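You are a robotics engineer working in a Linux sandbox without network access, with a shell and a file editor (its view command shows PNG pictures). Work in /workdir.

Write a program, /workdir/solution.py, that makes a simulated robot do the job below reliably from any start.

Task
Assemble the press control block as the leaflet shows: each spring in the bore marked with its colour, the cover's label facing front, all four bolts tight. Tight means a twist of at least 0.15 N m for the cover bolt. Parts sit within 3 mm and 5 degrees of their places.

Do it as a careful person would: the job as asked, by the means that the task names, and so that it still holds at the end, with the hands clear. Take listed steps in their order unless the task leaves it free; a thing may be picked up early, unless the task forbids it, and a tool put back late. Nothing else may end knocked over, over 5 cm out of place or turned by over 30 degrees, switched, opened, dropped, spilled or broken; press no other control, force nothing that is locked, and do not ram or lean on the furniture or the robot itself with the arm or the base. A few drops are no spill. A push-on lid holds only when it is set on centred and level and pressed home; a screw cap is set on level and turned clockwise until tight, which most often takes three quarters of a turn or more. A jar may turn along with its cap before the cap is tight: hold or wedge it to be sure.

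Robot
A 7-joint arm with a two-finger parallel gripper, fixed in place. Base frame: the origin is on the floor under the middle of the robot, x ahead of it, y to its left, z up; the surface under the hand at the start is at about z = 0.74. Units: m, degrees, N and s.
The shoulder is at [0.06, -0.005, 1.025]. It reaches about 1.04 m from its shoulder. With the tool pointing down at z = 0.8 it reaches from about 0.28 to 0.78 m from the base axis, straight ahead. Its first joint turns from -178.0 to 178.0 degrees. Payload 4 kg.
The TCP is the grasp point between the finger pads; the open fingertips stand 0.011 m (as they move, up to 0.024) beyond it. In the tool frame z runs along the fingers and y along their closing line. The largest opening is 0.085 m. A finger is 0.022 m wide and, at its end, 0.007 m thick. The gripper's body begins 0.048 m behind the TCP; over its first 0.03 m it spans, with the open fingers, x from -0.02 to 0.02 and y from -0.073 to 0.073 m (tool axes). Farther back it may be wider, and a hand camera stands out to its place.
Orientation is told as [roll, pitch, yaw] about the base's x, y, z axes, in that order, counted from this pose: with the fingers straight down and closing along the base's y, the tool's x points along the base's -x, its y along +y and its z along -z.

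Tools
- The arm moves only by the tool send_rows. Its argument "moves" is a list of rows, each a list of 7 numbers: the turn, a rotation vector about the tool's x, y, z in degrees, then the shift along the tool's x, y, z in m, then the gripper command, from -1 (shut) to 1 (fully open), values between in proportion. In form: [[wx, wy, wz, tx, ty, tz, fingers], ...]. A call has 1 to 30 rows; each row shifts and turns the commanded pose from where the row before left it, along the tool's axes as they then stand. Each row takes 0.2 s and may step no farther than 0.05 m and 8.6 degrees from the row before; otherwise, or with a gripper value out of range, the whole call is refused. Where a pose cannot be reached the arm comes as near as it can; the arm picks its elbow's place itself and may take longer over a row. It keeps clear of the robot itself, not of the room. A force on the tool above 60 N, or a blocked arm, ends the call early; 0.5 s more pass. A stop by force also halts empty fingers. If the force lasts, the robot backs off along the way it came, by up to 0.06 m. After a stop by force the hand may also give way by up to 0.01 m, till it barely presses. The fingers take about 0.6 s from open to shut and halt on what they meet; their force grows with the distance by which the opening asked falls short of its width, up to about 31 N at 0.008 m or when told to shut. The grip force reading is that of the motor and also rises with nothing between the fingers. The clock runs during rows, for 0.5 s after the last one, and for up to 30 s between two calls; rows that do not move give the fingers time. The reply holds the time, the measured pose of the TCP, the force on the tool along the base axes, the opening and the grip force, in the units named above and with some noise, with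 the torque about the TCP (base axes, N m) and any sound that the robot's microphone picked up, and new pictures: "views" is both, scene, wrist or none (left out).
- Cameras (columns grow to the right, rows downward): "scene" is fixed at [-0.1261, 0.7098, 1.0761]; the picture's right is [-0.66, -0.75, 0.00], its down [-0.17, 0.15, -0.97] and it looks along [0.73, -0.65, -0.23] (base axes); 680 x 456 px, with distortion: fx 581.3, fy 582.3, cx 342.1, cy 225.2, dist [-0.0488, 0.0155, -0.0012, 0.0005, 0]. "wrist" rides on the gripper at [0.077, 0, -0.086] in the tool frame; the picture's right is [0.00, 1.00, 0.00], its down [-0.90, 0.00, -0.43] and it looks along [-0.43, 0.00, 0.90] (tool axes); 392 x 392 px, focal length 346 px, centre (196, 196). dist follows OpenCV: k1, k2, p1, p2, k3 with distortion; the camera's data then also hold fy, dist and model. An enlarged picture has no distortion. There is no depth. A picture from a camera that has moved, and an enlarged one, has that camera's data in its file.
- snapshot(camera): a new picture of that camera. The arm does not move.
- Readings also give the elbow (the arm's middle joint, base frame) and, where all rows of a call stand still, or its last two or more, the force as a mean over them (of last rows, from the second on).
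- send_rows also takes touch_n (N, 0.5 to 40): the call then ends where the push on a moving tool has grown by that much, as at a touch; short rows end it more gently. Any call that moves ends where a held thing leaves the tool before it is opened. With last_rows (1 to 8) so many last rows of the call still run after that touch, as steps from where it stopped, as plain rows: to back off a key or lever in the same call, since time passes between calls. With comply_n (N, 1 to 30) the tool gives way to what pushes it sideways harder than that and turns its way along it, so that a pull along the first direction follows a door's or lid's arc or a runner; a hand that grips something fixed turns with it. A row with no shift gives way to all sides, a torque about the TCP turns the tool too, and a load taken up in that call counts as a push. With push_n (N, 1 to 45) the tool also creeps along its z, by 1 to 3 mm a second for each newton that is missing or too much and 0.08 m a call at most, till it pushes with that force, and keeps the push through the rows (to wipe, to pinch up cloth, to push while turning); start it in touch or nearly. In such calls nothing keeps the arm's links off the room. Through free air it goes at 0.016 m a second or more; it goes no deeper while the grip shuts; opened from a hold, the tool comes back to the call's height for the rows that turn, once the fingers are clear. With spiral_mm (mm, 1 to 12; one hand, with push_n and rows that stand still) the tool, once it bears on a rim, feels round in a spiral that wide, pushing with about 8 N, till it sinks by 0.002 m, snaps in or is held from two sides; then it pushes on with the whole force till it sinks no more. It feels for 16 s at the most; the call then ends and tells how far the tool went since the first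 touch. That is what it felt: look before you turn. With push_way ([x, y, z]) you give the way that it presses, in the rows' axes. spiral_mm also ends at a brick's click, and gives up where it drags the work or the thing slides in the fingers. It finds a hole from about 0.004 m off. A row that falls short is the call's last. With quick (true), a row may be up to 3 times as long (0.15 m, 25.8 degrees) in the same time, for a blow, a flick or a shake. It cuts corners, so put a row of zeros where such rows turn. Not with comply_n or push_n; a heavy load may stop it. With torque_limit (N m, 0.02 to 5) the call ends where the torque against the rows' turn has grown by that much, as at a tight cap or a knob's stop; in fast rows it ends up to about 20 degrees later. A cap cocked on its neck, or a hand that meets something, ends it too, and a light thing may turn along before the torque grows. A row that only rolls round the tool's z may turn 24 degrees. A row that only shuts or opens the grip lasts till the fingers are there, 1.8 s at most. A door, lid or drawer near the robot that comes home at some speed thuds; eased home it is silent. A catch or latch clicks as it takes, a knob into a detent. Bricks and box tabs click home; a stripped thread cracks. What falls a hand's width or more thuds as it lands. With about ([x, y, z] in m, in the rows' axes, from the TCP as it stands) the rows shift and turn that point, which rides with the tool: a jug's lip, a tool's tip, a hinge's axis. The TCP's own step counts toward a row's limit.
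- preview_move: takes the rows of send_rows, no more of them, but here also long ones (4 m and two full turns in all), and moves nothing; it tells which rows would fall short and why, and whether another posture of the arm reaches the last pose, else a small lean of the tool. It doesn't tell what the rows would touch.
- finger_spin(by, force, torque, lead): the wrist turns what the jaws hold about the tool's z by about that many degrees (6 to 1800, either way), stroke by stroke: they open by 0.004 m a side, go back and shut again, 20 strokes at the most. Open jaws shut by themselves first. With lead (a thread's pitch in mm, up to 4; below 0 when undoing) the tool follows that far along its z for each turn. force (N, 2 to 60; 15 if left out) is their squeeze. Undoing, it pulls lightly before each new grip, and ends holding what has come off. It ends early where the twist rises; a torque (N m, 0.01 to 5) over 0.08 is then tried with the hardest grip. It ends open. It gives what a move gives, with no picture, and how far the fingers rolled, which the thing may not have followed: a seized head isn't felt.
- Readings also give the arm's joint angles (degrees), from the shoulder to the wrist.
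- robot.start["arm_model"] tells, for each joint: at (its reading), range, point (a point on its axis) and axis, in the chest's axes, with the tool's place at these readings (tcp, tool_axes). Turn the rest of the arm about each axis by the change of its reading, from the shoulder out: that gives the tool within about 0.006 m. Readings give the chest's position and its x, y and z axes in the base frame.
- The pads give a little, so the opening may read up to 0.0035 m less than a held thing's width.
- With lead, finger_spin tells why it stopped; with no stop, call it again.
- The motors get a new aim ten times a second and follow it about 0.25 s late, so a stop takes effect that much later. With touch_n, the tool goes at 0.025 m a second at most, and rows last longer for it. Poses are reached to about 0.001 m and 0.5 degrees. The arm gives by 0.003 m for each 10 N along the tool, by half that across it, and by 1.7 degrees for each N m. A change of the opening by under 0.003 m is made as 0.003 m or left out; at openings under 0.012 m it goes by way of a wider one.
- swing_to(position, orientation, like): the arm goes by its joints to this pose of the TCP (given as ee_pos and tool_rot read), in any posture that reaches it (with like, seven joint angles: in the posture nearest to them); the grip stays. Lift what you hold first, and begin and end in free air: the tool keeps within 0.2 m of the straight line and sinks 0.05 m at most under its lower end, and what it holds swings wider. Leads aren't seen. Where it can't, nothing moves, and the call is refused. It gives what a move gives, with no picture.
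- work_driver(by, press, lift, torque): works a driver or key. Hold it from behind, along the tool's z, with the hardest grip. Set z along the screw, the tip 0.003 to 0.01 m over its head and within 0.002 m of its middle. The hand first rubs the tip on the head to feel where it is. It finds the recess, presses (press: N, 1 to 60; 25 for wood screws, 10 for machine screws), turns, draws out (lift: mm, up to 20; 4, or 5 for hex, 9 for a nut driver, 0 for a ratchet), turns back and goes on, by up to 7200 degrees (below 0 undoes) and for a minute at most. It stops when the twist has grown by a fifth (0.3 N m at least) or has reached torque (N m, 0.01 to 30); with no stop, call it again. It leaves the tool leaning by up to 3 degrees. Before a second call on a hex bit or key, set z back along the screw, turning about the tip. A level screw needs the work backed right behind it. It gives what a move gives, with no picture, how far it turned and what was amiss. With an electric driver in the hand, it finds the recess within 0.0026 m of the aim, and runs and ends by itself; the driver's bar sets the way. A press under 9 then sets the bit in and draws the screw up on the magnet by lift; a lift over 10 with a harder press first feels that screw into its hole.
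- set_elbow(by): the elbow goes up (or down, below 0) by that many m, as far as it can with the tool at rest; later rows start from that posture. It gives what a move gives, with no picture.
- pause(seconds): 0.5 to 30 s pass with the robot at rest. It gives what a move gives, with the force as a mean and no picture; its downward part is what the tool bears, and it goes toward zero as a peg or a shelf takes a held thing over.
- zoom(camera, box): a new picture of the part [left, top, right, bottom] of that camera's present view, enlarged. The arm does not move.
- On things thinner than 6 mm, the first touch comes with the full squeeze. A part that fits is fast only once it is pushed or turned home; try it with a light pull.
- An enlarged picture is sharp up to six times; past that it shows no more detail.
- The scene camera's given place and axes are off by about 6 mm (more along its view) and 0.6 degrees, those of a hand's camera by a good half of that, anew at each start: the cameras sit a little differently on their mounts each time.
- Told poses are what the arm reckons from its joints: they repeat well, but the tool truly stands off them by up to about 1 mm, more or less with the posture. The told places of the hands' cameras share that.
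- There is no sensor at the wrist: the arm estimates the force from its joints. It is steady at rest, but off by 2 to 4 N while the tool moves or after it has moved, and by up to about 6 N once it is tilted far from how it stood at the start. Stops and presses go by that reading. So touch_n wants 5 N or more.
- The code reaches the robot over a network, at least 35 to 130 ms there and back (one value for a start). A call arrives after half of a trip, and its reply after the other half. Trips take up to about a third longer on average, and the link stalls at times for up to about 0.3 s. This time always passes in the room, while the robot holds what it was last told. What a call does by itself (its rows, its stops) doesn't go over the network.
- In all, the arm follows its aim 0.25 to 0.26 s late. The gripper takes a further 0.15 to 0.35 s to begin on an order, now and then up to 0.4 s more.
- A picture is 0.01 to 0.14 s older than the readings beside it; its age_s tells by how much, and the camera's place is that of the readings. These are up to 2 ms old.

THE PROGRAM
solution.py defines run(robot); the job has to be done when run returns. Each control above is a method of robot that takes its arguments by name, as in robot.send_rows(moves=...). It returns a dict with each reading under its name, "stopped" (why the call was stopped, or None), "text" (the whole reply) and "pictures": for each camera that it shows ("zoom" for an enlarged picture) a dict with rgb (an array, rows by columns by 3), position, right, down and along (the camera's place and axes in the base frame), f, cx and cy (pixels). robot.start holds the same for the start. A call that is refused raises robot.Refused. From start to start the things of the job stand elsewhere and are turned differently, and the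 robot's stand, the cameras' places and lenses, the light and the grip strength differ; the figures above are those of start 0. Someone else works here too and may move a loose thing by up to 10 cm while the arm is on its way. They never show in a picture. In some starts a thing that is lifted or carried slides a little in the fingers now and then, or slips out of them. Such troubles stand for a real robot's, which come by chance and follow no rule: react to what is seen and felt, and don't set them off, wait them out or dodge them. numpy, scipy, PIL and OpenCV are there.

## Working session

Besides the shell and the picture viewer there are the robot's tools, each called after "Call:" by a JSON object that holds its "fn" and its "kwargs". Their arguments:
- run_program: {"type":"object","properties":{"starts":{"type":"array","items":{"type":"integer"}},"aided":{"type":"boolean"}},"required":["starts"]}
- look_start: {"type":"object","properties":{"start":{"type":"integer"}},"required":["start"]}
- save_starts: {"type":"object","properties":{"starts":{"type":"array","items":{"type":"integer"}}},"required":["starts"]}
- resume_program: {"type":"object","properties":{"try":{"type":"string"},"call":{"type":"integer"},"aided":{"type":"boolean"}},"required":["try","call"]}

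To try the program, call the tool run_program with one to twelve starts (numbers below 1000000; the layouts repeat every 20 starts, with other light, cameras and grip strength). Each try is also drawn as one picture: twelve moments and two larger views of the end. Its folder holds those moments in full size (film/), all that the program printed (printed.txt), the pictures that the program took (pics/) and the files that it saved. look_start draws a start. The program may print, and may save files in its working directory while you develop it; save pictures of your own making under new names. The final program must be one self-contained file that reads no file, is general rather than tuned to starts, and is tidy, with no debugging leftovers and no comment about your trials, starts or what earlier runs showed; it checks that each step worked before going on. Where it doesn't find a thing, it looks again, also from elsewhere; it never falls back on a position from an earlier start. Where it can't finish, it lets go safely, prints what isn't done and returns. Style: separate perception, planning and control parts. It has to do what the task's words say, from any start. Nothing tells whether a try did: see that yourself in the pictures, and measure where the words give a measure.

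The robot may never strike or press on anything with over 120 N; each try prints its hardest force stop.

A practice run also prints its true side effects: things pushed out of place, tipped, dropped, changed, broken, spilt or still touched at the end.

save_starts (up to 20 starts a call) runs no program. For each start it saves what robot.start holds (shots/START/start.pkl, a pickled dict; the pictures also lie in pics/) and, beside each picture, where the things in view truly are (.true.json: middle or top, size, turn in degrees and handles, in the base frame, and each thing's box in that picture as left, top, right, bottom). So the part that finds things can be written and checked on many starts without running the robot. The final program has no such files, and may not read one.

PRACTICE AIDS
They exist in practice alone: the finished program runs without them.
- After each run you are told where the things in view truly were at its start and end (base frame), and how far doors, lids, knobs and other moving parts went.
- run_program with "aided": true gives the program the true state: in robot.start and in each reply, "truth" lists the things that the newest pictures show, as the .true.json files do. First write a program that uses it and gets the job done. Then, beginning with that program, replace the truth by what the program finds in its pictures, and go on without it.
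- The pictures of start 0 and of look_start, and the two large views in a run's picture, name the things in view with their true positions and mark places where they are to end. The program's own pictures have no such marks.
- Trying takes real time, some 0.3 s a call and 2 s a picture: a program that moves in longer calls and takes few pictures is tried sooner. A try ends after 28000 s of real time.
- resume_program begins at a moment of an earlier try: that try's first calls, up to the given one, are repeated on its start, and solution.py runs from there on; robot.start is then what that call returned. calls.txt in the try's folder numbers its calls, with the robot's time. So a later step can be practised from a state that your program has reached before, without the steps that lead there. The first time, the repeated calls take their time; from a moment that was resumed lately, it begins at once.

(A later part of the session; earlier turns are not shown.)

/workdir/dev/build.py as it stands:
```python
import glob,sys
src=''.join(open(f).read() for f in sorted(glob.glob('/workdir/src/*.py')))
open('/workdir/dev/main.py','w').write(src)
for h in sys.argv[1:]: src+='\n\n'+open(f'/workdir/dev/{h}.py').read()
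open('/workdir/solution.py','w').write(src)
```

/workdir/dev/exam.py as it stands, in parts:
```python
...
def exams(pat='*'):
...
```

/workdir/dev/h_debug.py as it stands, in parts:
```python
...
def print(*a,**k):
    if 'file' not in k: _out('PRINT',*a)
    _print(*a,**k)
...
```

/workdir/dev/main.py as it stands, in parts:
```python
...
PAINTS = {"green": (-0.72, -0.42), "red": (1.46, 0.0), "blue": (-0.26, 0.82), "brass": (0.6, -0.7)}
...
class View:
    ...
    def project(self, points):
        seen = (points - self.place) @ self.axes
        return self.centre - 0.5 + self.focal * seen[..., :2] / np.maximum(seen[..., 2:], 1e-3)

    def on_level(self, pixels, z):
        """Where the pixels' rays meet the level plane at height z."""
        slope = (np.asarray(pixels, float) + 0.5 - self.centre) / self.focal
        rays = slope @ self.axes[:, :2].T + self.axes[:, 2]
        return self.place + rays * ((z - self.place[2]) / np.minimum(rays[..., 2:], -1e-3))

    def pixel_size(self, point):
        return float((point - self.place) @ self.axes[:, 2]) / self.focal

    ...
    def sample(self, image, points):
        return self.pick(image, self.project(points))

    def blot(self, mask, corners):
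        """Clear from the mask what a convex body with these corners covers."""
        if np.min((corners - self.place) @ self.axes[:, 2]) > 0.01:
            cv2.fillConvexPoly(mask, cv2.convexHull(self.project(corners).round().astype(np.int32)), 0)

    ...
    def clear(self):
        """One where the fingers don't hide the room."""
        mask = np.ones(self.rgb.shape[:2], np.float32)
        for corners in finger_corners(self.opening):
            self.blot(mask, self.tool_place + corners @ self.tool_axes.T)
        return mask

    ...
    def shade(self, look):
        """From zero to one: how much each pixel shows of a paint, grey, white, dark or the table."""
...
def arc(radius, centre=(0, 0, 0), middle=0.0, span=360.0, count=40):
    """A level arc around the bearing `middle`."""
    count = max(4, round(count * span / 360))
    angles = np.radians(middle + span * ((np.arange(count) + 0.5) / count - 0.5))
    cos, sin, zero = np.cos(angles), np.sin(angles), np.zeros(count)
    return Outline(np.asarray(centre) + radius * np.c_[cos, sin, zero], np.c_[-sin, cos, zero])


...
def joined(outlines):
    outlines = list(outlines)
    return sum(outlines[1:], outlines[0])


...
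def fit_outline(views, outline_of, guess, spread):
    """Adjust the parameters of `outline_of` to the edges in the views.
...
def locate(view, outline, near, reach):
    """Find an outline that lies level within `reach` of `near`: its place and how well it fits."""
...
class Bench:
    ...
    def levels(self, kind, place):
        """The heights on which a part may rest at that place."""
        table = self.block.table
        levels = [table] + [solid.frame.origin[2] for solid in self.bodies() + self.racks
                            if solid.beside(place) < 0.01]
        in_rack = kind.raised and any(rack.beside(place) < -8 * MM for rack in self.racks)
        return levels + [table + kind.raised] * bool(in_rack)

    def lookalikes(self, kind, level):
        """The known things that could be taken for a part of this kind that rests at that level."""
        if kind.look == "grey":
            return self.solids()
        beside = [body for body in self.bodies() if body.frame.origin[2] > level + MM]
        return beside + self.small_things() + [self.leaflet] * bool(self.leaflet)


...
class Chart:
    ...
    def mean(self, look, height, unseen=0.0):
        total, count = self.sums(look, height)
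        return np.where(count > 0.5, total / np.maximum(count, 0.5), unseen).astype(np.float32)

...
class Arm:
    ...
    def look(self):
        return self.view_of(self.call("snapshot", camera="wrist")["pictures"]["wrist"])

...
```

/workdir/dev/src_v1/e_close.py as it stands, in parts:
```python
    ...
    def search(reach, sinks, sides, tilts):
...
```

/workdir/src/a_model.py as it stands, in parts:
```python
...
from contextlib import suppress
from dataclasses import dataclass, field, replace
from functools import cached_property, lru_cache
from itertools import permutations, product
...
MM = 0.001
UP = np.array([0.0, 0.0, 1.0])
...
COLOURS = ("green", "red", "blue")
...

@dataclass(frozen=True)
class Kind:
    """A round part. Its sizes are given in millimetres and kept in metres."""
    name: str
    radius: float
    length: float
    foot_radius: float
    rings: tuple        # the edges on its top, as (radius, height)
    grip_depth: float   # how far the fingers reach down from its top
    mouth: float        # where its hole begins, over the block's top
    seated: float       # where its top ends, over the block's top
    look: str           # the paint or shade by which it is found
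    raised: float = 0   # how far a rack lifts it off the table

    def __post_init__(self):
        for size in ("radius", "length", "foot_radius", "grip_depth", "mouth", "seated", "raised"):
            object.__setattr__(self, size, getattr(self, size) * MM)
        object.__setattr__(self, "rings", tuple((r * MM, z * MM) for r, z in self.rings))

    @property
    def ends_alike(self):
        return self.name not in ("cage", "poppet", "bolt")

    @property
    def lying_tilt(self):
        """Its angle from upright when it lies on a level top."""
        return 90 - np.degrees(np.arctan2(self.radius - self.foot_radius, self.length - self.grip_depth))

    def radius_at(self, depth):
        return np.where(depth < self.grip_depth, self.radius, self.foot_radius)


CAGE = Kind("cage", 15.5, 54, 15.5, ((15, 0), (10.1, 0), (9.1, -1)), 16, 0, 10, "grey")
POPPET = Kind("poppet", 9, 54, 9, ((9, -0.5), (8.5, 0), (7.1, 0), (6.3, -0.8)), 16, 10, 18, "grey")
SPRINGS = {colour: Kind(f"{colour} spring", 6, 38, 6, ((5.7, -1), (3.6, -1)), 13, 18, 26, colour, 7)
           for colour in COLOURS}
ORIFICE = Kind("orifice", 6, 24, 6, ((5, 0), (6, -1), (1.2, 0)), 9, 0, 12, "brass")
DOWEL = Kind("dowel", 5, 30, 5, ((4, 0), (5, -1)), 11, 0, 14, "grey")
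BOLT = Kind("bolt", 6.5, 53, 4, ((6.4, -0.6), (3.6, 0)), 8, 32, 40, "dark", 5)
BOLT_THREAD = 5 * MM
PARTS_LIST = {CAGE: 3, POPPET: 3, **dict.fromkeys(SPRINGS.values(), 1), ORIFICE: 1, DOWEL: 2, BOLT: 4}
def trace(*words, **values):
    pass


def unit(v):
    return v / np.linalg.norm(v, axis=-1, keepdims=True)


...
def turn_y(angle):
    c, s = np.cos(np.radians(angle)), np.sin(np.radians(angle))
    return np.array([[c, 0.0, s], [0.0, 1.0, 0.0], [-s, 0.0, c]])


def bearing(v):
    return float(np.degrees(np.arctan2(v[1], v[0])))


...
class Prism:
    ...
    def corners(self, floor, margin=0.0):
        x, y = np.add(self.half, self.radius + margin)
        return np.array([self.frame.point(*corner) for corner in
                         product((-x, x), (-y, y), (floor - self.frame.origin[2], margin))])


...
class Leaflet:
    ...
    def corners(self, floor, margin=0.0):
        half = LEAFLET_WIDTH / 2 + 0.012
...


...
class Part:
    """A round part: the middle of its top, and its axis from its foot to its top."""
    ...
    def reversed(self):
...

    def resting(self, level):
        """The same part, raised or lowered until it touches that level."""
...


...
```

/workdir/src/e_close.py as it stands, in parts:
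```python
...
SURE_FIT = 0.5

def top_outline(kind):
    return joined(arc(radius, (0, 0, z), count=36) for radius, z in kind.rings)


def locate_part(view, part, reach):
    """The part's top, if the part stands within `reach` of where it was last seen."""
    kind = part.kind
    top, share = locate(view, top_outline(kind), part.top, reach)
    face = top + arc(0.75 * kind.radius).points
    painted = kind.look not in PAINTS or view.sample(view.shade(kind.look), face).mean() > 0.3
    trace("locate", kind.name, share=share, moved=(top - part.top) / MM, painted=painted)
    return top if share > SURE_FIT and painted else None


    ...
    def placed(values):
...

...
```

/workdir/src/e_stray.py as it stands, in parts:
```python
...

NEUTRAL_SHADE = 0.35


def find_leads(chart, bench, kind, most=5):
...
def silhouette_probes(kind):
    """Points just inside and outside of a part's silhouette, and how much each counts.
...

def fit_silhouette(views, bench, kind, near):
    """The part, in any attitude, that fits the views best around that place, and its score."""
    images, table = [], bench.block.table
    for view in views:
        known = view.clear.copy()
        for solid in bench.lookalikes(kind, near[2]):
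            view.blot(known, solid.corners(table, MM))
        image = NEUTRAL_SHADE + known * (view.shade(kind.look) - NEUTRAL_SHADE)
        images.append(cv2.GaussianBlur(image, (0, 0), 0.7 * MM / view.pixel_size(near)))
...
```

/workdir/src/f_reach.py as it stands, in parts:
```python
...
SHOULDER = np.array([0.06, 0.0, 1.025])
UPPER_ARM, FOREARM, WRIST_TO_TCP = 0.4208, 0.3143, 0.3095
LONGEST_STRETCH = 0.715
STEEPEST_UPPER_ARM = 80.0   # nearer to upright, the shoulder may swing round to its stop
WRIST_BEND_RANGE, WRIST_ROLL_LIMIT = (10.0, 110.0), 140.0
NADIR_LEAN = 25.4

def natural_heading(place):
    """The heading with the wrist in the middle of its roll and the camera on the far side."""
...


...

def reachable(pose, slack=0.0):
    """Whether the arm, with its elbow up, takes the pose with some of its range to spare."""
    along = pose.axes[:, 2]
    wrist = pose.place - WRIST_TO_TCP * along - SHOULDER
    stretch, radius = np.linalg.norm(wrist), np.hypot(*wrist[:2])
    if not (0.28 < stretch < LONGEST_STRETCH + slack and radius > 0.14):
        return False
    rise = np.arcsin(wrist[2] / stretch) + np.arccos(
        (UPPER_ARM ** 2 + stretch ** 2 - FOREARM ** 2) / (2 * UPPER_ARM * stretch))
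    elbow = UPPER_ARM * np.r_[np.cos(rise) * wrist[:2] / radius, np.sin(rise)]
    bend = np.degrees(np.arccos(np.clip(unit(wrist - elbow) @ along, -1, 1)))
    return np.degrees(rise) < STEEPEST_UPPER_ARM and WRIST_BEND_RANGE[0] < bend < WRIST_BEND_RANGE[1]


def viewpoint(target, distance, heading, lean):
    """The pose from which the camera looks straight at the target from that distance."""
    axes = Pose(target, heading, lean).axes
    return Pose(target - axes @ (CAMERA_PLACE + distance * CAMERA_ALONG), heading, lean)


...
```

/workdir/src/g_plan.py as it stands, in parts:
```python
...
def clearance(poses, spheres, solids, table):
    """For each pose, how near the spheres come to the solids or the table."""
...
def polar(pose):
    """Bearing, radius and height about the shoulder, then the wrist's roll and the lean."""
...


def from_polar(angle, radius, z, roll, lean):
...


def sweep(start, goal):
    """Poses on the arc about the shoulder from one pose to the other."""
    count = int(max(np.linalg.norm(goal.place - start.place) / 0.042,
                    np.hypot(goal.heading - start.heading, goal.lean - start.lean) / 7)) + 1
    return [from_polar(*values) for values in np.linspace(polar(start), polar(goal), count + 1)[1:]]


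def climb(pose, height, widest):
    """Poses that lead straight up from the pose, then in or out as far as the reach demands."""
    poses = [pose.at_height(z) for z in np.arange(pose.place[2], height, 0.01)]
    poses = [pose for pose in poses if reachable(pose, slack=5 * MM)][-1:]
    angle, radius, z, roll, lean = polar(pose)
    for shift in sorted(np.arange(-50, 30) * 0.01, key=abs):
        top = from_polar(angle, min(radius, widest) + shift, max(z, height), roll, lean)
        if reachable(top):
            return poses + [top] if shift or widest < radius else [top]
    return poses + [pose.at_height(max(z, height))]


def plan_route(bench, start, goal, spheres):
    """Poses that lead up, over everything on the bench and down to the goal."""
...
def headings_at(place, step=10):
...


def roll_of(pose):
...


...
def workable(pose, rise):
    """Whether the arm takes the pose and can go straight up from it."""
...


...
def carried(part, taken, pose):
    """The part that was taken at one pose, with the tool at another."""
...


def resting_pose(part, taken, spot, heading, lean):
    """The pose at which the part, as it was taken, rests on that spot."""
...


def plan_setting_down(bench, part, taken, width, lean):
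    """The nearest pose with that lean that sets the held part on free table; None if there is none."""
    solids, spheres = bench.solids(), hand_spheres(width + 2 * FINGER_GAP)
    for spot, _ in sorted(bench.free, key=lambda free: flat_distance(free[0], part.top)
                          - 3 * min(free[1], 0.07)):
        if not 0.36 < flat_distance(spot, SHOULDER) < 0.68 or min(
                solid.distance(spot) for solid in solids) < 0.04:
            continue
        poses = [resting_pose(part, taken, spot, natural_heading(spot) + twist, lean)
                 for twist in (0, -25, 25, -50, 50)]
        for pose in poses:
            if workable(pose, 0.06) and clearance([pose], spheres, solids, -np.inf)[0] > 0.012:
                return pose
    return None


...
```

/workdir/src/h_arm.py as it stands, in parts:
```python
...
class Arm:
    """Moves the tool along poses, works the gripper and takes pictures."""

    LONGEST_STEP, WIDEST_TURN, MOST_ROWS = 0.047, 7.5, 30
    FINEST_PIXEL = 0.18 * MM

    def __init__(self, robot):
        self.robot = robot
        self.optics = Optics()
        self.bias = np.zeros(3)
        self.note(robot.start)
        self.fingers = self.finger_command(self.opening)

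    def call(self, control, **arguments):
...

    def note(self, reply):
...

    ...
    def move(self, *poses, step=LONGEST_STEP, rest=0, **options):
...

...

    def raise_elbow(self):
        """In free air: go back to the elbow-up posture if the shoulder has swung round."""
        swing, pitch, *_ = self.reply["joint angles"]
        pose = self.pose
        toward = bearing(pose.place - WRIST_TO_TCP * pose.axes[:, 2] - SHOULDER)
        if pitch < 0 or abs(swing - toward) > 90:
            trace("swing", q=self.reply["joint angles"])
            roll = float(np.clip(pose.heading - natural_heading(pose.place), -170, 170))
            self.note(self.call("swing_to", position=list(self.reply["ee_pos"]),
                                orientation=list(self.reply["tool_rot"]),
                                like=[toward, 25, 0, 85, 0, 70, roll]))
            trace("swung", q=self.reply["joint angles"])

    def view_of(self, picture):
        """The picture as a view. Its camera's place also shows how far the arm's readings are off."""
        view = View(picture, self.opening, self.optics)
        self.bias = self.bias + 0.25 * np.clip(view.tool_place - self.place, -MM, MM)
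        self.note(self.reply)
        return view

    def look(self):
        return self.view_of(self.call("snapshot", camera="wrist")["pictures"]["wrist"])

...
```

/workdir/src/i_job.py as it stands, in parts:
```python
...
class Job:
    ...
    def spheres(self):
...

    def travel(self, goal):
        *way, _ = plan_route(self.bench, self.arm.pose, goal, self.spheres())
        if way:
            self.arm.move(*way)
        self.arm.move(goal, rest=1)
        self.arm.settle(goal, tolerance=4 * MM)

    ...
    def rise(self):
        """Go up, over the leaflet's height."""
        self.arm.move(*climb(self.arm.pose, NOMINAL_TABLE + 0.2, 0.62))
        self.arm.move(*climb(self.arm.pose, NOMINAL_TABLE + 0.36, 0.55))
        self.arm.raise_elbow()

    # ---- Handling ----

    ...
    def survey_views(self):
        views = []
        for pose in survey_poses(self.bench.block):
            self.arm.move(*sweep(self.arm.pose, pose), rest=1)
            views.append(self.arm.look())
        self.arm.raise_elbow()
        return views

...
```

```bash
cd /workdir && python3 - <<'EOF'
import re
p='src/a_model.py'; s=open(p).read()
a=s.index('@dataclass(frozen=True)\nclass Kind:'); b=s.index('BOLT_THREAD = 5')
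s=s[:a]+'''@dataclass(frozen=True)
class Kind:
    """A round part. Its sizes are given in millimetres and kept in metres."""
    name: str
    look: str               # the paint or shade by which it is found
    radius: float
    length: float
    foot_radius: float
    grip_depth: float       # how far the fingers reach down from its top
    mouth: float            # where its hole begins, over the block's top
    seated: float           # where its top ends, over the block's top
    rings: tuple            # the edges on its top, as (radius, height)
    foot_rings: tuple = ()  # those on its foot, if its ends differ
    ribbed: tuple = ()      # from where to where under its top its flank is grooved
    raised: float = 0       # how far a rack lifts it off the table

    def __post_init__(self):
        def scaled(size):
            return tuple(map(scaled, size)) if isinstance(size, tuple) else size * MM

        for size in fields(self)[2:]:
            object.__setattr__(self, size.name, scaled(getattr(self, size.name)))

    @property
    def ends_alike(self):
        return not self.foot_rings

    @property
    def lying_tilt(self):
        """Its angle from upright when it lies on a level top."""
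        return 90 - np.degrees(np.arctan2(self.radius - self.foot_radius, self.length - self.grip_depth))

    def radius_at(self, depth):
        return np.where(depth < self.grip_depth, self.radius, self.foot_radius)


CAGE = Kind("cage", "grey", 15.5, 54, 15.5, grip_depth=16, mouth=0, seated=10,
            rings=((15, 0), (10.1, 0), (9.1, -1)), foot_rings=((14.1, 0), (6.1, 0)), ribbed=(44, 51))
POPPET = Kind("poppet", "grey", 9, 54, 9, grip_depth=16, mouth=10, seated=18,
              rings=((9, -0.5), (8.5, 0), (7.1, 0), (6.3, -0.8)), foot_rings=((9, -1.2), (7.85, 0)),
              ribbed=(8, 24))
SPRINGS = {colour: Kind(f"{colour} spring", colour, 6, 38, 6, grip_depth=13, mouth=18, seated=26,
                        rings=((5.7, -1), (3.6, -1)), raised=7) for colour in COLOURS}
ORIFICE = Kind("orifice", "brass", 6, 24, 6, grip_depth=9, mouth=0, seated=12,
               rings=((5, 0), (6, -1), (1.2, 0)))
DOWEL = Kind("dowel", "grey", 5, 30, 5, grip_depth=11, mouth=0, seated=14, rings=((4, 0), (5, -1)))
BOLT = Kind("bolt", "dark", 6.5, 53, 4, grip_depth=8, mouth=32, seated=40,
            rings=((6.4, -0.6), (3.6, 0)), foot_rings=((3.2, 0), (6.4, -45)), raised=5)
'''+s[b:]
s=s.replace('import dataclass, field, replace','import dataclass, field, fields, replace')
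open(p,'w').write(s)

p='src/e_close.py'; s=open(p).read()
s=s.replace('''def top_outline(kind):
    return joined(arc(radius, (0, 0, z), count=36) for radius, z in kind.rings)
''','''def ring_outline(rings):
    return joined(arc(radius, (0, 0, z), count=36) for radius, z in rings)


def shows_look(view, kind, top):
    """Whether an end of a part at that place has the kind's look."""
    return view.sample(view.shade(kind.look), top + arc(0.75 * kind.radius).points).mean() > 0.3
''')
s=s.replace('''    top, share = locate(view, top_outline(kind), part.top, reach)
    face = top + arc(0.75 * kind.radius).points
    painted = kind.look not in PAINTS or view.sample(view.shade(kind.look), face).mean() > 0.3
''','''    top, share = locate(view, ring_outline(kind.rings), part.top, reach)
    painted = kind.look not in PAINTS or shows_look(view, kind, top)
''')
s=s.replace('top_outline(kind)','ring_outline(kind.rings)')
open(p,'w').write(s)

p='src/e_stray.py'; s=open(p).read()
a=s.index('def fit_silhouette(')
s=s[:a]+'''def look_images(views, bench, kind, near):
    """How much each view shows of the kind's look, with known things of that look greyed out."""
    images = []
    for view in views:
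        known = view.clear.copy()
        for solid in bench.lookalikes(kind, near[2]):
            view.blot(known, solid.corners(bench.block.table, MM))
        image = NEUTRAL_SHADE + known * (view.shade(kind.look) - NEUTRAL_SHADE)
        images.append(cv2.GaussianBlur(image, (0, 0), 0.7 * MM / view.pixel_size(near)))
    return images


def fit_silhouette(score_of, kind, seeds, floor, flat):
    """The best-scoring part, by random search from the seeds: flat on the floor, or anyhow over it."""
    random = np.random.default_rng(0)
    middles = random.choice(seeds, 2000 if flat else 6000)
    axes = random.normal(size=middles.shape)
    lying = Part(kind, UP, turn_y(kind.lying_tilt) @ UP).resting(floor)
    for spread in 4 * MM * 0.72 ** np.arange(9):
        if flat:
            axes = unit(axes * (1, 1, 0)) * lying.axis[0] + UP * lying.axis[2]
            middles[:, 2] = lying.middle[2]
        axes = unit(axes)
        reach = kind.length / 2 * np.abs(axes[:, 2]) + kind.foot_radius * np.hypot(*axes[:, :2].T)
        scores = score_of(middles, axes) - 0.05 * np.maximum(floor - MM + reach - middles[:, 2], 0) / MM
        best = np.argsort(-scores)[:40]
        middle, axis, score = middles[best[0]], axes[best[0]], scores[best[0]]
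        middles, axes = np.repeat(middles[best], 40, axis=0), np.repeat(axes[best], 40, axis=0)
        middles = middles + random.normal(0, spread, middles.shape)
        axes = axes + random.normal(0, 1.5 * spread / kind.length, axes.shape)
        axes[::4] *= -1
        middles[0], axes[0] = middle, axis
    return score, Part(kind, middle + axis * kind.length / 2, axis)


def find_fallen(views, bench, kind, near):
    """The part that lies or leans around that place, by its silhouette; None if there is none."""
    images, table = look_images(views, bench, kind, near), bench.block.table
    ticks = np.arange(-0.036, 0.037, 2 * MM)
    grid = near + np.array(list(product(ticks, ticks, ticks)))
    grid = grid[grid[:, 2] > table + 3 * MM]
    filled = np.min([view.sample(image, grid) for view, image in zip(views, images)], axis=0)
    if filled.max() < NEUTRAL_SHADE + 0.05:
        return None
    seeds = grid[filled > (NEUTRAL_SHADE + filled.max()) / 2]
    score_of = partial(silhouette_scores, views, images, silhouette_probes(kind), bench.racks)
    best, part = fit_silhouette(score_of, kind, seeds, table, flat=False)
    trace("free", kind.name, score=best, tilt=part.tilt, mid=part.middle * 1000)
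    for level in bench.levels(kind, part.middle):
        score, flat = fit_silhouette(score_of, kind, seeds, level, flat=True)
        trace("flat", kind.name, score=score, level=level * 1000)
        if score + FLAT_BONUS > best:
            best, part = score + FLAT_BONUS, flat
    return part if best > 0.42 else None


def find_standing(views, bench, kind, near):
    """The part that stands near that place on its foot or on its top, by the rings on its end."""
    best, part = SURE_FIT, None
    for level, rings in product(bench.levels(kind, near), filter(None, (kind.rings, kind.foot_rings))):
        outline = ring_outline(rings)
        rough = views[0].on_level(views[0].project(near), level + kind.length)
        end, _ = locate(views[0], outline, rough, 0.016)
        shift, share = fit_outline(views, lambda xy: outline.placed(end + (*xy, 0)), (0, 0), (MM, MM))
        trace("standing", kind.name, level=level * 1000, share=share, foot=rings is not kind.rings, look=shows_look(views[0], kind, end))
        if share > best and shows_look(views[0], kind, end):
            top = end + (*shift, 0)
            best, part = share, Part(kind, top) if rings is kind.rings else Part(kind, top - UP * kind.length, -UP)
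    return part


def ribbing(view, part):
    """How sharply the flank changes along the axis where the part should have its grooves."""
    depths = np.arange(*part.kind.ribbed, 0.25 * MM)
    side = unit(np.cross(part.axis, view.place - part.middle))
    turns = np.linspace(-0.7, 0.7, 15)[:, None]
    around = part.kind.radius * (np.cos(turns) * np.cross(side, part.axis) + np.sin(turns) * side)
    flank = part.top - depths[:, None, None] * part.axis + around
    brightness = np.log(view.sample(view.relative, flank).mean(axis=-1) + 0.05)
    return np.sort(np.abs(brightness[3:] - brightness[:-3]).mean(axis=1))[-len(depths) // 4:].mean()


def identify(views, bench, kind, near):
    """The part of this kind that the close views show near that place; None if there is none."""
    if part := find_standing(views, bench, kind, near):
        return part
    part = find_fallen(views, bench, kind, near)
    if part and kind.ribbed:
        trace("ribs", a=[ribbing(view, part) for view in views], b=[ribbing(view, part.reversed()) for view in views])
        return max(part, part.reversed(), key=lambda way: sum(ribbing(view, way) for view in views))
    return part.reversed() if part and kind.ends_alike and part.tilt > 90 else part


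'''
s=s.replace('NEUTRAL_SHADE = 0.35\n','NEUTRAL_SHADE = 0.35\nFLAT_BONUS = 0.05\n')
open(p,'w').write(s)
p='src/a_model.py'; s=open(p).read()
s=s.replace('cached_property, lru_cache','cached_property, lru_cache, partial'); open(p,'w').write(s)
EOF
python3 dev/build.py h_debug h_lay; cat > dev/check_exam.py <<'EOF'
from exam import *
import time
log=[]
m.trace=lambda *w,**v: log.append((w[0],{k:np.round(np.array(x,float),2).tolist() for k,x in v.items()}))
for e in exams(sys.argv[1]):
    if len(sys.argv)>2 and not re.search(sys.argv[2],e['id']+' '+e['kind']): continue
    log.clear(); t=time.time(); p=m.identify(e['V'],e['B'],e['K'],e['near']); T=e['T']
    s='%s %s'%(e['id'][4:],e['kind'])
    if p:
        s+=' tilt %.0f'%p.tilt
        if T: s+='/%s d=%s'%(T.get('tilt'),np.round((p.middle-T['centre'])*1000).astype(int).tolist())
        if 'expect' in e: s+=' dot %.2f'%(p.axis@e['expect'][1])
    else: s+=' NONE %s'%(T and T.get('tilt'))
    s+=' | st '+' '.join('%s%.2f%s'%('f'*int(v['foot']),v['share'],'' if v['look'] else 'x') for w,v in log if w=='standing')
    s+=''.join(' | %s %s'%(w,[x for k,x in v.items() if k not in('mid','level')]) for w,v in log if w!='standing')
    print(s,'%.1fs'%(time.time()-t))
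EOF
cd dev && python3 check_exam.py '022*'
```

```text
start1:0 poppet tilt 180/0 d=[-1, 0, 1] | st 0.56 f0.66 0.2s
start1:1 poppet tilt 90/90 d=[-2, -1, 1] dot 1.00 | st 0.11 f0.17 | free [0.54, 86.48] | flat [0.54] | ribs [[0.02, 0.01, 0.01], [0.17, 0.29, 0.16]] 1.9s
start1:2 poppet tilt 180/180 d=[-1, 0, 1] dot 1.00 | st 0.30 f0.55 0.3s
start1:3 cage tilt 0/0 d=[-1, 1, 1] | st 0.63 f0.28 0.2s
start1:4 cage tilt 85/90 d=[2, 5, 1] dot 1.00 | st 0.11 f0.18 | free [0.45, 84.91] | flat [0.4] | ribs [[0.64, 0.37, 0.33], [0.02, 0.02, 0.03]] 1.8s
start1:5 cage tilt 1/180 d=[0, 1, 15] dot -1.00 | st 0.18 f0.40 | free [0.52, 179.36] | flat [0.23] | ribs [[0.0, 0.01, 0.01], [0.06, 0.16, 0.13]] 1.7s
start1:6 dowel tilt 0/0 d=[2, 2, 11] | st 0.43 | free [0.51, 179.61] | flat [0.18] 1.7s
start1:7 dowel tilt 90/90 d=[2, 2, 1] dot 1.00 | st 0.10 | free [0.63, 91.91] | flat [0.63] 1.7s
start1:8 dowel tilt 90/90 d=[2, 2, 1] | st 0.12 | free [0.64, 89.11] | flat [0.63] 1.7s
start1:9 dowel tilt 1/180 d=[3, 2, 11] | st 0.50 | free [0.49, 179.09] | flat [0.15] 1.3s
start1:10 dowel tilt 0/180 d=[2, 2, 1] | st 0.53 0.1s
start1:11 bolt tilt 0/0 d=[3, 2, 1] | st 0.42 f0.29 0.19 f0.30 0.51 f0.36 0.6s
start1:12 bolt tilt 87/86 d=[3, 2, 1] dot 1.00 | st 0.13x f0.25x | free [0.58, 90.03] | flat [0.54] 1.8s
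start1:13 bolt tilt 87/86 d=[4, 1, 1] | st 0.15x f0.30x | free [0.63, 89.64] | flat [0.6] 1.4s
start1:14 bolt tilt 0/0 d=[3, 2, 1] | st 0.61 f0.36 0.2s
start1:15 orifice tilt 1/0 d=[5, 2, 0] | st 0.42 | free [0.59, 178.65] | flat [0.38] 1.3s
start1:16 red spring tilt 0/0 d=[1, 4, -6] | st 0.55 0.33 0.53 0.3s
start15:0 poppet tilt 0/0 d=[-1, 2, 0] | st 0.72 f0.52 0.3s
start15:1 poppet tilt 90/90 d=[0, 0, 0] dot 1.00 | st 0.11 f0.12 | free [0.53, 92.45] | flat [0.52] | ribs [[0.01, 0.01, 0.01], [0.1, 0.15, 0.11]] 1.6s
start15:2 poppet tilt 180/180 d=[0, 2, 0] dot 1.00 | st 0.33 f0.62 0.2s
start15:3 cage tilt 0/0 d=[1, 2, 0] | st 0.58 f0.27 0.1s
start15:4 dowel tilt 0/0 d=[2, 1, 0] | st 0.75 0.1s
start15:5 dowel tilt 90/90 d=[1, 1, 0] dot 1.00 | st 0.15 | free [0.67, 109.64] | flat [0.67] 1.3s
start15:6 dowel tilt 90/90 d=[1, 1, 0] | st 0.17 | free [0.69, 90.32] | flat [0.69] 1.5s
start15:7 dowel tilt 0/180 d=[2, 1, 0] | st 0.67 0.1s
start15:8 bolt tilt 0/0 d=[1, 2, 1] | st 0.48 f0.33 0.20 f0.30 0.58 f0.45 0.6s
start15:9 orifice tilt 0/0 d=[1, 1, 0] | st 0.72 0.2s
start15:10 orifice tilt 90/90 d=[0, 2, 0] dot -1.00 | st 0.15 | free [0.81, 79.25] | flat [0.79] 1.6s
start15:11 orifice tilt 90/90 d=[0, 2, 0] | st 0.16 | free [0.81, 76.89] | flat [0.79] 1.7s
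start15:12 orifice tilt 12/0 d=[0, 2, 0] | st 0.81x | free [0.46, 168.13] | flat [0.19] 1.6s
start15:13 orifice tilt 11/0 d=[-1, 2, 0] | st 0.47x | free [0.48, 10.66] | flat [0.19] 1.5s
start15:14 orifice tilt 2/0 d=[1, 2, 7] | st 0.68x | free [0.46, 2.31] | flat [0.2] 1.4s
start15:15 red spring tilt 0/0 d=[0, 1, 0] | st 0.52 0.33 0.60 0.3s
start15:16 red spring tilt 90/90 d=[0, 2, 0] dot 1.00 | st 0.17 | free [0.7, 95.07] | flat [0.68] 1.7s
start15:17 red spring tilt 90/90 d=[0, 2, 0] | st 0.17 | free [0.7, 83.37] | flat [0.68] 1.7s
start15:18 red spring tilt 0/0 d=[0, 1, 0] | st 0.64 0.1s
start19:0 poppet tilt 0/0 d=[-1, 0, 0] | st 0.72 f0.50 0.3s
start19:1 poppet tilt 90/90 d=[-1, 1, 0] dot 1.00 | st 0.11 f0.14 | free [0.55, 86.84] | flat [0.54] | ribs [[0.01, 0.01, 0.01], [0.16, 0.15, 0.18]] 1.7s
start19:2 poppet tilt 180 dot 1.00 | st 0.33 f0.77 0.2s
start19:3 cage tilt 0 | st 0.73 f0.28 0.2s
start19:4 cage tilt 90 dot 1.00 | st 0.11 f0.17 | free [0.49, 92.78] | flat [0.46] | ribs [[0.57, 0.5, 0.52], [0.02, 0.02, 0.01]] 1.8s
start19:5 cage tilt 180 dot 1.00 | st 0.19 f0.89 0.3s
start19:6 dowel tilt 0 | st 0.60 0.1s
start19:7 dowel tilt 0 | st 0.54 0.1s
start19:8 bolt tilt 0 | st 0.55 f0.38 0.21 f0.30 0.73 f0.40 0.6s
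start19:9 bolt tilt 87 dot 1.00 | st 0.12x f0.22 | free [0.63, 86.7] | flat [0.62] 1.6s
start19:10 bolt tilt 87 | st 0.14x f0.23x | free [0.63, 87.35] | flat [0.63] 1.7s
start19:11 bolt tilt 0 | st 0.77 f0.41 0.2s
start19:12 orifice tilt 0 | st 0.94 0.2s
start19:13 orifice tilt 90 dot 1.00 | st 0.17 | free [0.8, 90.11] | flat [0.8] 1.7s
start19:14 orifice tilt 90 | st 0.18 | free [0.8, 87.43] | flat [0.8] 1.7s
start19:15 orifice tilt 0 | st 0.81 0.2s
start19:16 orifice tilt 0 | st 0.88 0.2s
start19:17 red spring tilt 0 | st 0.64 0.29 0.55 0.4s
start19:18 red spring tilt 90 dot 1.00 | st 0.16 | free [0.66, 92.7] | flat [0.65] 1.7s
start19:19 red spring tilt 90 | st 0.17 | free [0.67, 88.57] | flat [0.66] 1.6s
start19:20 red spring tilt 0 | st 0.60 0.2s
start8:0 poppet tilt 0/0 d=[1, 1, 0] | st 0.68 f0.50 0.3s
start8:1 poppet tilt 90/90 d=[0, -1, 0] dot 1.00 | st 0.12 f0.16 | free [0.55, 86.09] | flat [0.53] | ribs [[0.01, 0.02, 0.02], [0.11, 0.1, 0.14]] 1.7s
start8:2 cage tilt 0/0 d=[0, 1, 0] | st 0.73 f0.25 0.2s
start8:3 dowel tilt 0/0 d=[1, 1, 0] | st 0.76 0.1s
start8:4 bolt tilt 0/0 d=[1, 1, 0] | st 0.55 f0.41 0.25 f0.38 0.78 f0.38 0.6s
start8:5 orifice tilt 0/0 d=[0, 1, 0] | st 0.77 0.2s
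start8:6 orifice tilt 90/90 d=[1, 1, 0] dot 1.00 | st 0.13 | free [0.82, 100.71] | flat [0.81] 1.6s
start8:7 orifice tilt 90/90 d=[1, 1, 0] | st 0.19 | free [0.82, 79.8] | flat [0.81] 1.6s
start8:8 orifice tilt 0/0 d=[1, 0, 0] | st 0.79 0.2s
start8:9 red spring tilt 0/0 d=[0, 0, 0] | st 0.54 0.32 0.58 0.3s
start8:10 red spring tilt 90/90 d=[1, 0, 0] dot 1.00 | st 0.18 | free [0.68, 86.68] | flat [0.66] 1.6s
start8:11 red spring tilt 90/90 d=[1, 0, 0] | st 0.19 | free [0.68, 87.24] | flat [0.66] 1.4s
start8:12 red spring tilt 0/0 d=[1, 1, 0] | st 0.62 0.1s
```

```bash
cd /workdir && python3 - <<'EOF'
p='src/e_close.py'; s=open(p).read()
s=s.replace("painted = kind.look not in PAINTS or","painted = kind.look not in COLOURS or")
open(p,'w').write(s)
p='src/e_stray.py'; s=open(p).read()
a=s.index('def find_standing('); b=s.index('def ribbing(')
s=s[:a]+'''def find_standing(views, bench, kind, near):
    """The part that stands near that place on its foot or on its top, by the rings on its end."""
    best, part = SURE_FIT, None
    for level, rings in product(bench.levels(kind, near), filter(None, (kind.rings, kind.foot_rings))):
        outline = ring_outline(rings)
        rough = views[0].on_level(views[0].project(near), level + kind.length)
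        end, _ = locate(views[0], outline, rough, 0.016)
        places, shares = zip(*(locate(view, outline, end, 2.5 * MM) for view in views))
        score = np.mean(shares) - 0.15 * max(np.max(np.linalg.norm(places - end, axis=1)) / MM - 1, 0)
        trace("standing", kind.name, level=level * 1000, share=score, foot=rings is not kind.rings, look=any(shows_look(view, kind, end) for view in views))
        if score > best and any(shows_look(view, kind, end) for view in views):
            best = score
            part = Part(kind, end) if rings is kind.rings else Part(kind, end - UP * kind.length, -UP)
    return part


'''+s[b:]
s=s.replace('FLAT_BONUS = 0.05','FLAT_BONUS = 0.06')
open(p,'w').write(s)
EOF
python3 dev/build.py h_debug h_lay; cd dev; python3 check_exam.py '022*' | sed 's/| ribs.*//; s/| free.*//' | awk '{printf "%s;  ", $0; if (NR%2==0) print ""}'
```

```text
start1:0 poppet tilt 0/0 d=[-2, 0, 1] | st 0.72 f0.53 0.3s;  start1:1 poppet tilt 90/90 d=[-2, -1, 1] dot 1.00 | st -0.14 f0.09 ;  
start1:2 poppet tilt 180/180 d=[-1, 0, 1] dot 1.00 | st 0.35 f0.71 0.3s;  start1:3 cage tilt 0/0 d=[-1, 0, 1] | st 0.83 f0.04 0.2s;  
start1:4 cage tilt 90/90 d=[1, 5, 0] dot 1.00 | st -0.03 f-0.02 ;  start1:5 cage tilt 180/180 d=[0, 2, 1] dot 1.00 | st 0.05 f0.69 0.3s;  
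start1:6 dowel tilt 0/0 d=[2, 3, 1] | st 0.67 0.1s;  start1:7 dowel tilt 90/90 d=[2, 2, 1] dot 1.00 | st -0.11 ;  
start1:8 dowel tilt 90/90 d=[2, 2, 1] | st -0.06 ;  start1:9 dowel tilt 0/180 d=[2, 2, 1] | st 0.76 0.1s;  
start1:10 dowel tilt 0/180 d=[2, 2, 1] | st 0.76 0.1s;  start1:11 bolt tilt 0/0 d=[3, 3, 1] | st 0.61 f0.23 0.20 f0.05 0.66 f0.25 0.5s;  
start1:12 bolt tilt 87/86 d=[3, 2, 1] dot 1.00 | st -0.06x f0.10 ;  start1:13 bolt tilt 87/86 d=[4, 1, 1] | st -0.08x f0.25x ;  
start1:14 bolt tilt 0/0 d=[3, 2, 1] | st 0.70 f0.27 0.3s;  start1:15 orifice tilt 0/0 d=[5, 2, 1] | st 0.80 0.2s;  
start1:16 red spring tilt 0/0 d=[1, 4, 1] | st 0.42 0.19 0.62 0.5s;  start15:0 poppet tilt 0/0 d=[-1, 2, 0] | st 0.72 f0.49 0.3s;  
start15:1 poppet tilt 90/90 d=[0, 0, 0] dot 1.00 | st -0.13 f-0.07 ;  start15:2 poppet tilt 180/180 d=[0, 2, 0] dot 1.00 | st 0.37 f0.84 0.3s;  
start15:3 cage tilt 0/0 d=[1, 2, 0] | st 0.67 f0.11 0.3s;  start15:4 dowel tilt 0/0 d=[2, 1, 0] | st 0.94 0.1s;  
start15:5 dowel tilt 90/90 d=[1, 1, 0] dot 1.00 | st -0.11 ;  start15:6 dowel tilt 90/90 d=[1, 1, 0] | st -0.11 ;  
start15:7 dowel tilt 0/180 d=[2, 1, 0] | st 0.82 0.2s;  start15:8 bolt tilt 0/0 d=[1, 2, 1] | st 0.66 f0.32 -0.03 f0.26 0.76 f0.40 0.7s;  
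start15:9 orifice tilt 0/0 d=[1, 1, 0] | st 0.95 0.2s;  start15:10 orifice tilt 90/90 d=[0, 2, 0] dot -1.00 | st 0.09 ;  
start15:11 orifice tilt 90/90 d=[0, 2, 0] | st -0.01 ;  start15:12 orifice tilt 0/0 d=[1, 1, 0] | st 0.93 0.2s;  
start15:13 orifice tilt 0/0 d=[1, 1, 0] | st 0.92 0.2s;  start15:14 orifice tilt 0/0 d=[1, 1, 0] | st 0.91 0.2s;  
start15:15 red spring tilt 0/0 d=[0, 1, 0] | st 0.23 0.23 0.62 0.5s;  start15:16 red spring tilt 90/90 d=[0, 2, 0] dot 1.00 | st -0.07 ;  
start15:17 red spring tilt 90/90 d=[0, 2, 0] | st 0.01 ;  start15:18 red spring tilt 0/0 d=[0, 1, 0] | st 0.65 0.2s;  
start19:0 poppet tilt 0/0 d=[-1, 1, 0] | st 0.74 f0.61 0.3s;  start19:1 poppet tilt 90/90 d=[-1, 1, 0] dot 1.00 | st -0.10 f-0.10 ;  
start19:2 poppet tilt 180 dot 1.00 | st 0.27 f0.85 0.3s;  start19:3 cage tilt 0 | st 0.79 f0.07 0.3s;  
start19:4 cage tilt 90 dot 1.00 | st 0.11 f-0.03 ;  start19:5 cage tilt 180 dot 1.00 | st 0.02 f0.94 0.3s;  
start19:6 dowel tilt 0 | st 0.73 0.2s;  start19:7 dowel tilt 0 | st 0.70 0.2s;  
start19:8 bolt tilt 0 | st 0.61 f0.25 0.08 f0.23 0.85 f0.21 0.8s;  start19:9 bolt tilt 87 dot 1.00 | st 0.03x f0.06 ;  
start19:10 bolt tilt 87 | st -0.03x f0.19x ;  start19:11 bolt tilt 0 | st 0.81 f0.35 0.3s;  
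start19:12 orifice tilt 0 | st 0.94 0.2s;  start19:13 orifice tilt 90 dot 1.00 | st -0.02 ;  
start19:14 orifice tilt 90 | st -0.02 ;  start19:15 orifice tilt 0 | st 0.92 0.2s;  
start19:16 orifice tilt 0 | st 0.90 0.2s;  start19:17 red spring tilt 0 | st 0.35 0.10 0.58 0.5s;  
start19:18 red spring tilt 90 dot 1.00 | st -0.03 ;  start19:19 red spring tilt 90 | st 0.03 ;  
start19:20 red spring tilt 0 | st 0.66 0.2s;  start8:0 poppet tilt 0/0 d=[1, 1, 0] | st 0.73 f0.57 0.4s;  
start8:1 poppet tilt 90/90 d=[0, -1, 0] dot 1.00 | st -0.10 f-0.11 ;  start8:2 cage tilt 0/0 d=[0, 1, 0] | st 0.75 f0.08 0.4s;  
start8:3 dowel tilt 0/0 d=[1, 1, 0] | st 0.83 0.2s;  start8:4 bolt tilt 0/0 d=[1, 1, 0] | st 0.56 f0.24 -0.01 f0.21 0.84 f0.44 0.9s;  
start8:5 orifice tilt 0/0 d=[1, 1, 0] | st 0.87 0.2s;  start8:6 orifice tilt 90/90 d=[1, 1, 0] dot 1.00 | st 0.05 ;  
start8:7 orifice tilt 90/90 d=[1, 1, 0] | st 0.15 ;  start8:8 orifice tilt 0/0 d=[1, 0, 0] | st 0.90 0.2s;  
start8:9 red spring tilt 0/0 d=[0, 0, 0] | st 0.21 0.12 0.61 0.4s;  start8:10 red spring tilt 90/90 d=[1, 0, 0] dot 1.00 | st 0.05 ;  
start8:11 red spring tilt 90/90 d=[1, 0, 0] | st 0.12 ;  start8:12 red spring tilt 0/0 d=[1, 1, 0] | st 0.65 0.1s;  
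```

```bash
cd /workdir && python3 - <<'EOF'
p='src/f_reach.py'; s=open(p).read()
s=s.replace('''WRIST_BEND_RANGE, WRIST_ROLL_LIMIT = (10.0, 110.0), 140.0
''','''WRIST_BEND_RANGE = 14.0, 110.0
FOREARM_TWIST_LIMIT, WRIST_ROLL_LIMIT = 92.0, 140.0
''')
a=s.index('def reachable('); b=s.index('def viewpoint(')
s=s[:a]+'''def wrist_of(pose):
    """Where the wrist is from the shoulder, and the level normal of the plane through both."""
    wrist = pose.place - WRIST_TO_TCP * pose.axes[:, 2] - SHOULDER
    return wrist, unit(np.array([-wrist[1], wrist[0], 0.0]))


def reachable(pose, slack=0.0):
    """Whether the arm, with its elbow up, takes the pose with some of its range to spare."""
    wrist, normal = wrist_of(pose)
    stretch, radius = np.linalg.norm(wrist), np.hypot(*wrist[:2])
    if not (0.3 < stretch < LONGEST_STRETCH + slack and radius > 0.14):
        return False
    rise = np.arcsin(wrist[2] / stretch) + np.arccos(
        (UPPER_ARM ** 2 + stretch ** 2 - FOREARM ** 2) / (2 * UPPER_ARM * stretch))
    forearm = unit(wrist - UPPER_ARM * np.r_[np.cos(rise) * wrist[:2] / radius, np.sin(rise)])
    ahead, aside, under = np.array([forearm, normal, np.cross(normal, forearm)]) @ pose.axes[:, 2]
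    rise, bend, twist = np.degrees([rise, np.arccos(np.clip(ahead, -1, 1)), np.arctan2(aside, under)])
    return (rise < STEEPEST_UPPER_ARM and WRIST_BEND_RANGE[0] < bend < WRIST_BEND_RANGE[1]
            and abs(twist) < FOREARM_TWIST_LIMIT)


'''+s[b:]
open(p,'w').write(s)

p='src/g_plan.py'; s=open(p).read()
a=s.index('def sweep('); b=s.index('def climb(')
s=s[:a]+'''def eased(pose):
    """The pose, leaning less if the arm cannot take it as it is."""
    poses = (replace(pose, lean=pose.lean - np.copysign(by, pose.lean))
             for by in np.arange(0, abs(pose.lean), 4))
    return next(filter(reachable, poses), pose)


def sweep(start, goal):
    """Poses on the arc about the shoulder from one pose to the other."""
    count = int(max(np.linalg.norm(goal.place - start.place) / 0.042,
                    np.hypot(goal.heading - start.heading, goal.lean - start.lean) / 7)) + 1
    between = np.linspace(polar(start), polar(goal), count + 1)[1:-1]
    return [eased(from_polar(*values)) for values in between] + [goal]


'''+s[b:]
s=s.replace('''        poses = [resting_pose(part, taken, spot, natural_heading(spot) + twist, lean)
                 for twist in (0, -25, 25, -50, 50)]
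        for pose in poses:
            if workable(pose, 0.06) and clearance([pose], spheres, solids, -np.inf)[0] > 0.012:
                return pose
''','''        poses = [resting_pose(part, taken, spot, heading, lean) for heading in headings_at(spot, 26)]
        outward = unit((spot - SHOULDER) * (1, 1, 0))
        for pose in sorted(poses, key=lambda pose: abs(roll_of(pose) - 1.3 * max(lean, 0))
                           - 60 * carried(part, taken, pose).axis @ outward):
            if workable(pose, 0.06) and clearance([pose], spheres, solids, -np.inf)[0] > 0.012:
                return pose
''')
s=s.replace('''    """The nearest pose with that lean that sets the held part on free table; None if there is none."""''','''    """The nearest pose with that lean that sets the held part on free table; None if there is none.

    A part that is laid down is best taken again if its top points away from the robot.
    """''')
open(p,'w').write(s)

p='src/h_arm.py'; s=open(p).read()
a=s.index('    def raise_elbow('); b=s.index('    def view_of(')
s=s[:a]+'''    def raise_elbow(self):
        """Bring the elbow back up if it has drifted to the side."""
        _, normal = wrist_of(self.pose)
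        if abs((self.reply["elbow"] - SHOULDER) @ normal) > self.ELBOW_DRIFT:
            q = self.reply["joint angles"]
            self.note(self.call("set_elbow", by=0.3))
            trace("elbow", q=q, to=self.reply["joint angles"])

    def untwist(self):
        """In free air: go back to the usual posture if the shoulder or the wrist has swung round."""
        swing, pitch, _, _, twist, bend, _ = self.reply["joint angles"]
        pose = self.pose
        toward = bearing(wrist_of(pose)[0])
        if pitch < 0 or bend < 0 or abs(twist) > 120 or abs(swing - toward) > 90:
            trace("swing", q=self.reply["joint angles"])
            roll = float(np.clip(pose.heading - natural_heading(pose.place), -170, 170))
            self.note(self.call("swing_to", position=list(self.reply["ee_pos"]),
                                orientation=list(self.reply["tool_rot"]),
                                like=[toward, 25, 0, 85, 0, 70, roll]))
            trace("swung", q=self.reply["joint angles"])

'''+s[b:]
s=s.replace("    FINEST_PIXEL = 0.18 * MM\n","    FINEST_PIXEL, ELBOW_DRIFT = 0.18 * MM, 0.12\n")
open(p,'w').write(s)

p='src/i_job.py'; s=open(p).read()
s=s.replace('''        *way, _ = plan_route(self.bench, self.arm.pose, goal, self.spheres())
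        if way:
            self.arm.move(*way)
''','''        *way, _ = plan_route(self.bench, self.arm.pose, goal, self.spheres())
        if way:
            self.arm.move(*way)
            self.arm.raise_elbow()
''')
s=s.replace('''NOMINAL_TABLE + 0.36, 0.55))
        self.arm.raise_elbow()
''','''NOMINAL_TABLE + 0.36, 0.55))
        self.arm.untwist()
        self.arm.raise_elbow()
''')
s=s.replace('''            views.append(self.arm.look())
        self.arm.raise_elbow()
''','''            views.append(self.arm.look())
        self.arm.untwist()
''')
open(p,'w').write(s)
EOF
python3 dev/build.py h_debug h_lay; cat dev/check_plan.py; python3 - <<'EOF'
# elbow drift stats in normal runs
import glob,re,numpy as np
print(glob.glob('/workdir/runs/*/joints.txt'))
EOF
```

```text
from data import *; from main import *; import time
B=pickle.load(open('benches.pkl','rb'))
KK={k.name:k for k in (CAGE,POPPET,ORIFICE,DOWEL,BOLT,*SPRINGS.values())}
for bench in B.values():
    for p in bench.parts: p.kind=KK[p.kind.name]
for s,bench in B.items():
    if len(sys.argv)>1 and str(s) not in sys.argv[1:]: continue
    b=bench.block; out=[]; t0=time.time(); worst=1
    seats=[Seat(k,(0,b.bore_y[c]),'') for k in (CAGE,POPPET) for c in COLOURS]+[Seat(SPRINGS[c],(0,b.bore_y[c]),'') for c in COLOURS]+[Seat(ORIFICE,ORIFICE_HOLE,'')]+[Seat(DOWEL,h,'') for h in DOWEL_HOLES]+[None]+[Seat(BOLT,h,'') for h in BOLT_HOLES]
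    for seat in seats:
        if seat is None:
            p=plan_cover(bench); out.append('C%d/%d/%d/v%d'%(p[0].lean,p[1],p[2]*1000,len(side_views(bench,bench.cover))) if p else 'NOCOVER'); bench.cover=Frame(b.point(0,0,.032),b.yaw); continue
        p=plan_transfer(bench,seat,[q for q in bench.parts if q.kind is seat.kind and b.solid.beside(q.top)>0])
        if not p: out.append('FAIL'+seat.kind.name); continue
        part,h,grip=p; pl=plan_placing(bench,seat,grip); bench.parts.remove(part); w=2*seat.kind.radius
        take=grip.pose(part.top,h); room=clearance([take],hand_spheres(w+.008),bench.solids(),b.table)[0]
        sp=np.vstack([hand_spheres(w),load_spheres(grip,[(0,0,-z,seat.kind.radius) for z in np.linspace(0,seat.kind.length-seat.kind.radius,4)])])
        r=plan_route(bench,take,grip.pose(seat.hover(b),pl[0]),sp); rr=clearance(r[:-1],sp,bench.solids(),b.table).min(); worst=min(worst,rr)
        out.append('%d%s%s%s%s'%(grip.lean,(lambda a:'a%d'%round(a*1000) if abs(a)>.001 else '')(grip.offset[0]-top_grip(w,seat.kind.grip_depth,grip.lean).offset[0]),'!%d'%(room*1000) if room<.006 else '','d%d'%(pl[1]*1000) if pl[1]>.013 else '','U' if not all(reachable(q,.008) for q in r) else ''))
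        bench.parts.append(Part(seat.kind,seat.top(b)))
    print(s,'%.0fs'%(time.time()-t0),'%.0f'%(worst*1000),*out)
['/workdir/runs/022_start8/joints.txt', '/workdir/runs/022_start15/joints.txt', '/workdir/runs/022_start1/joints.txt', '/workdir/runs/022_start19/joints.txt']
```

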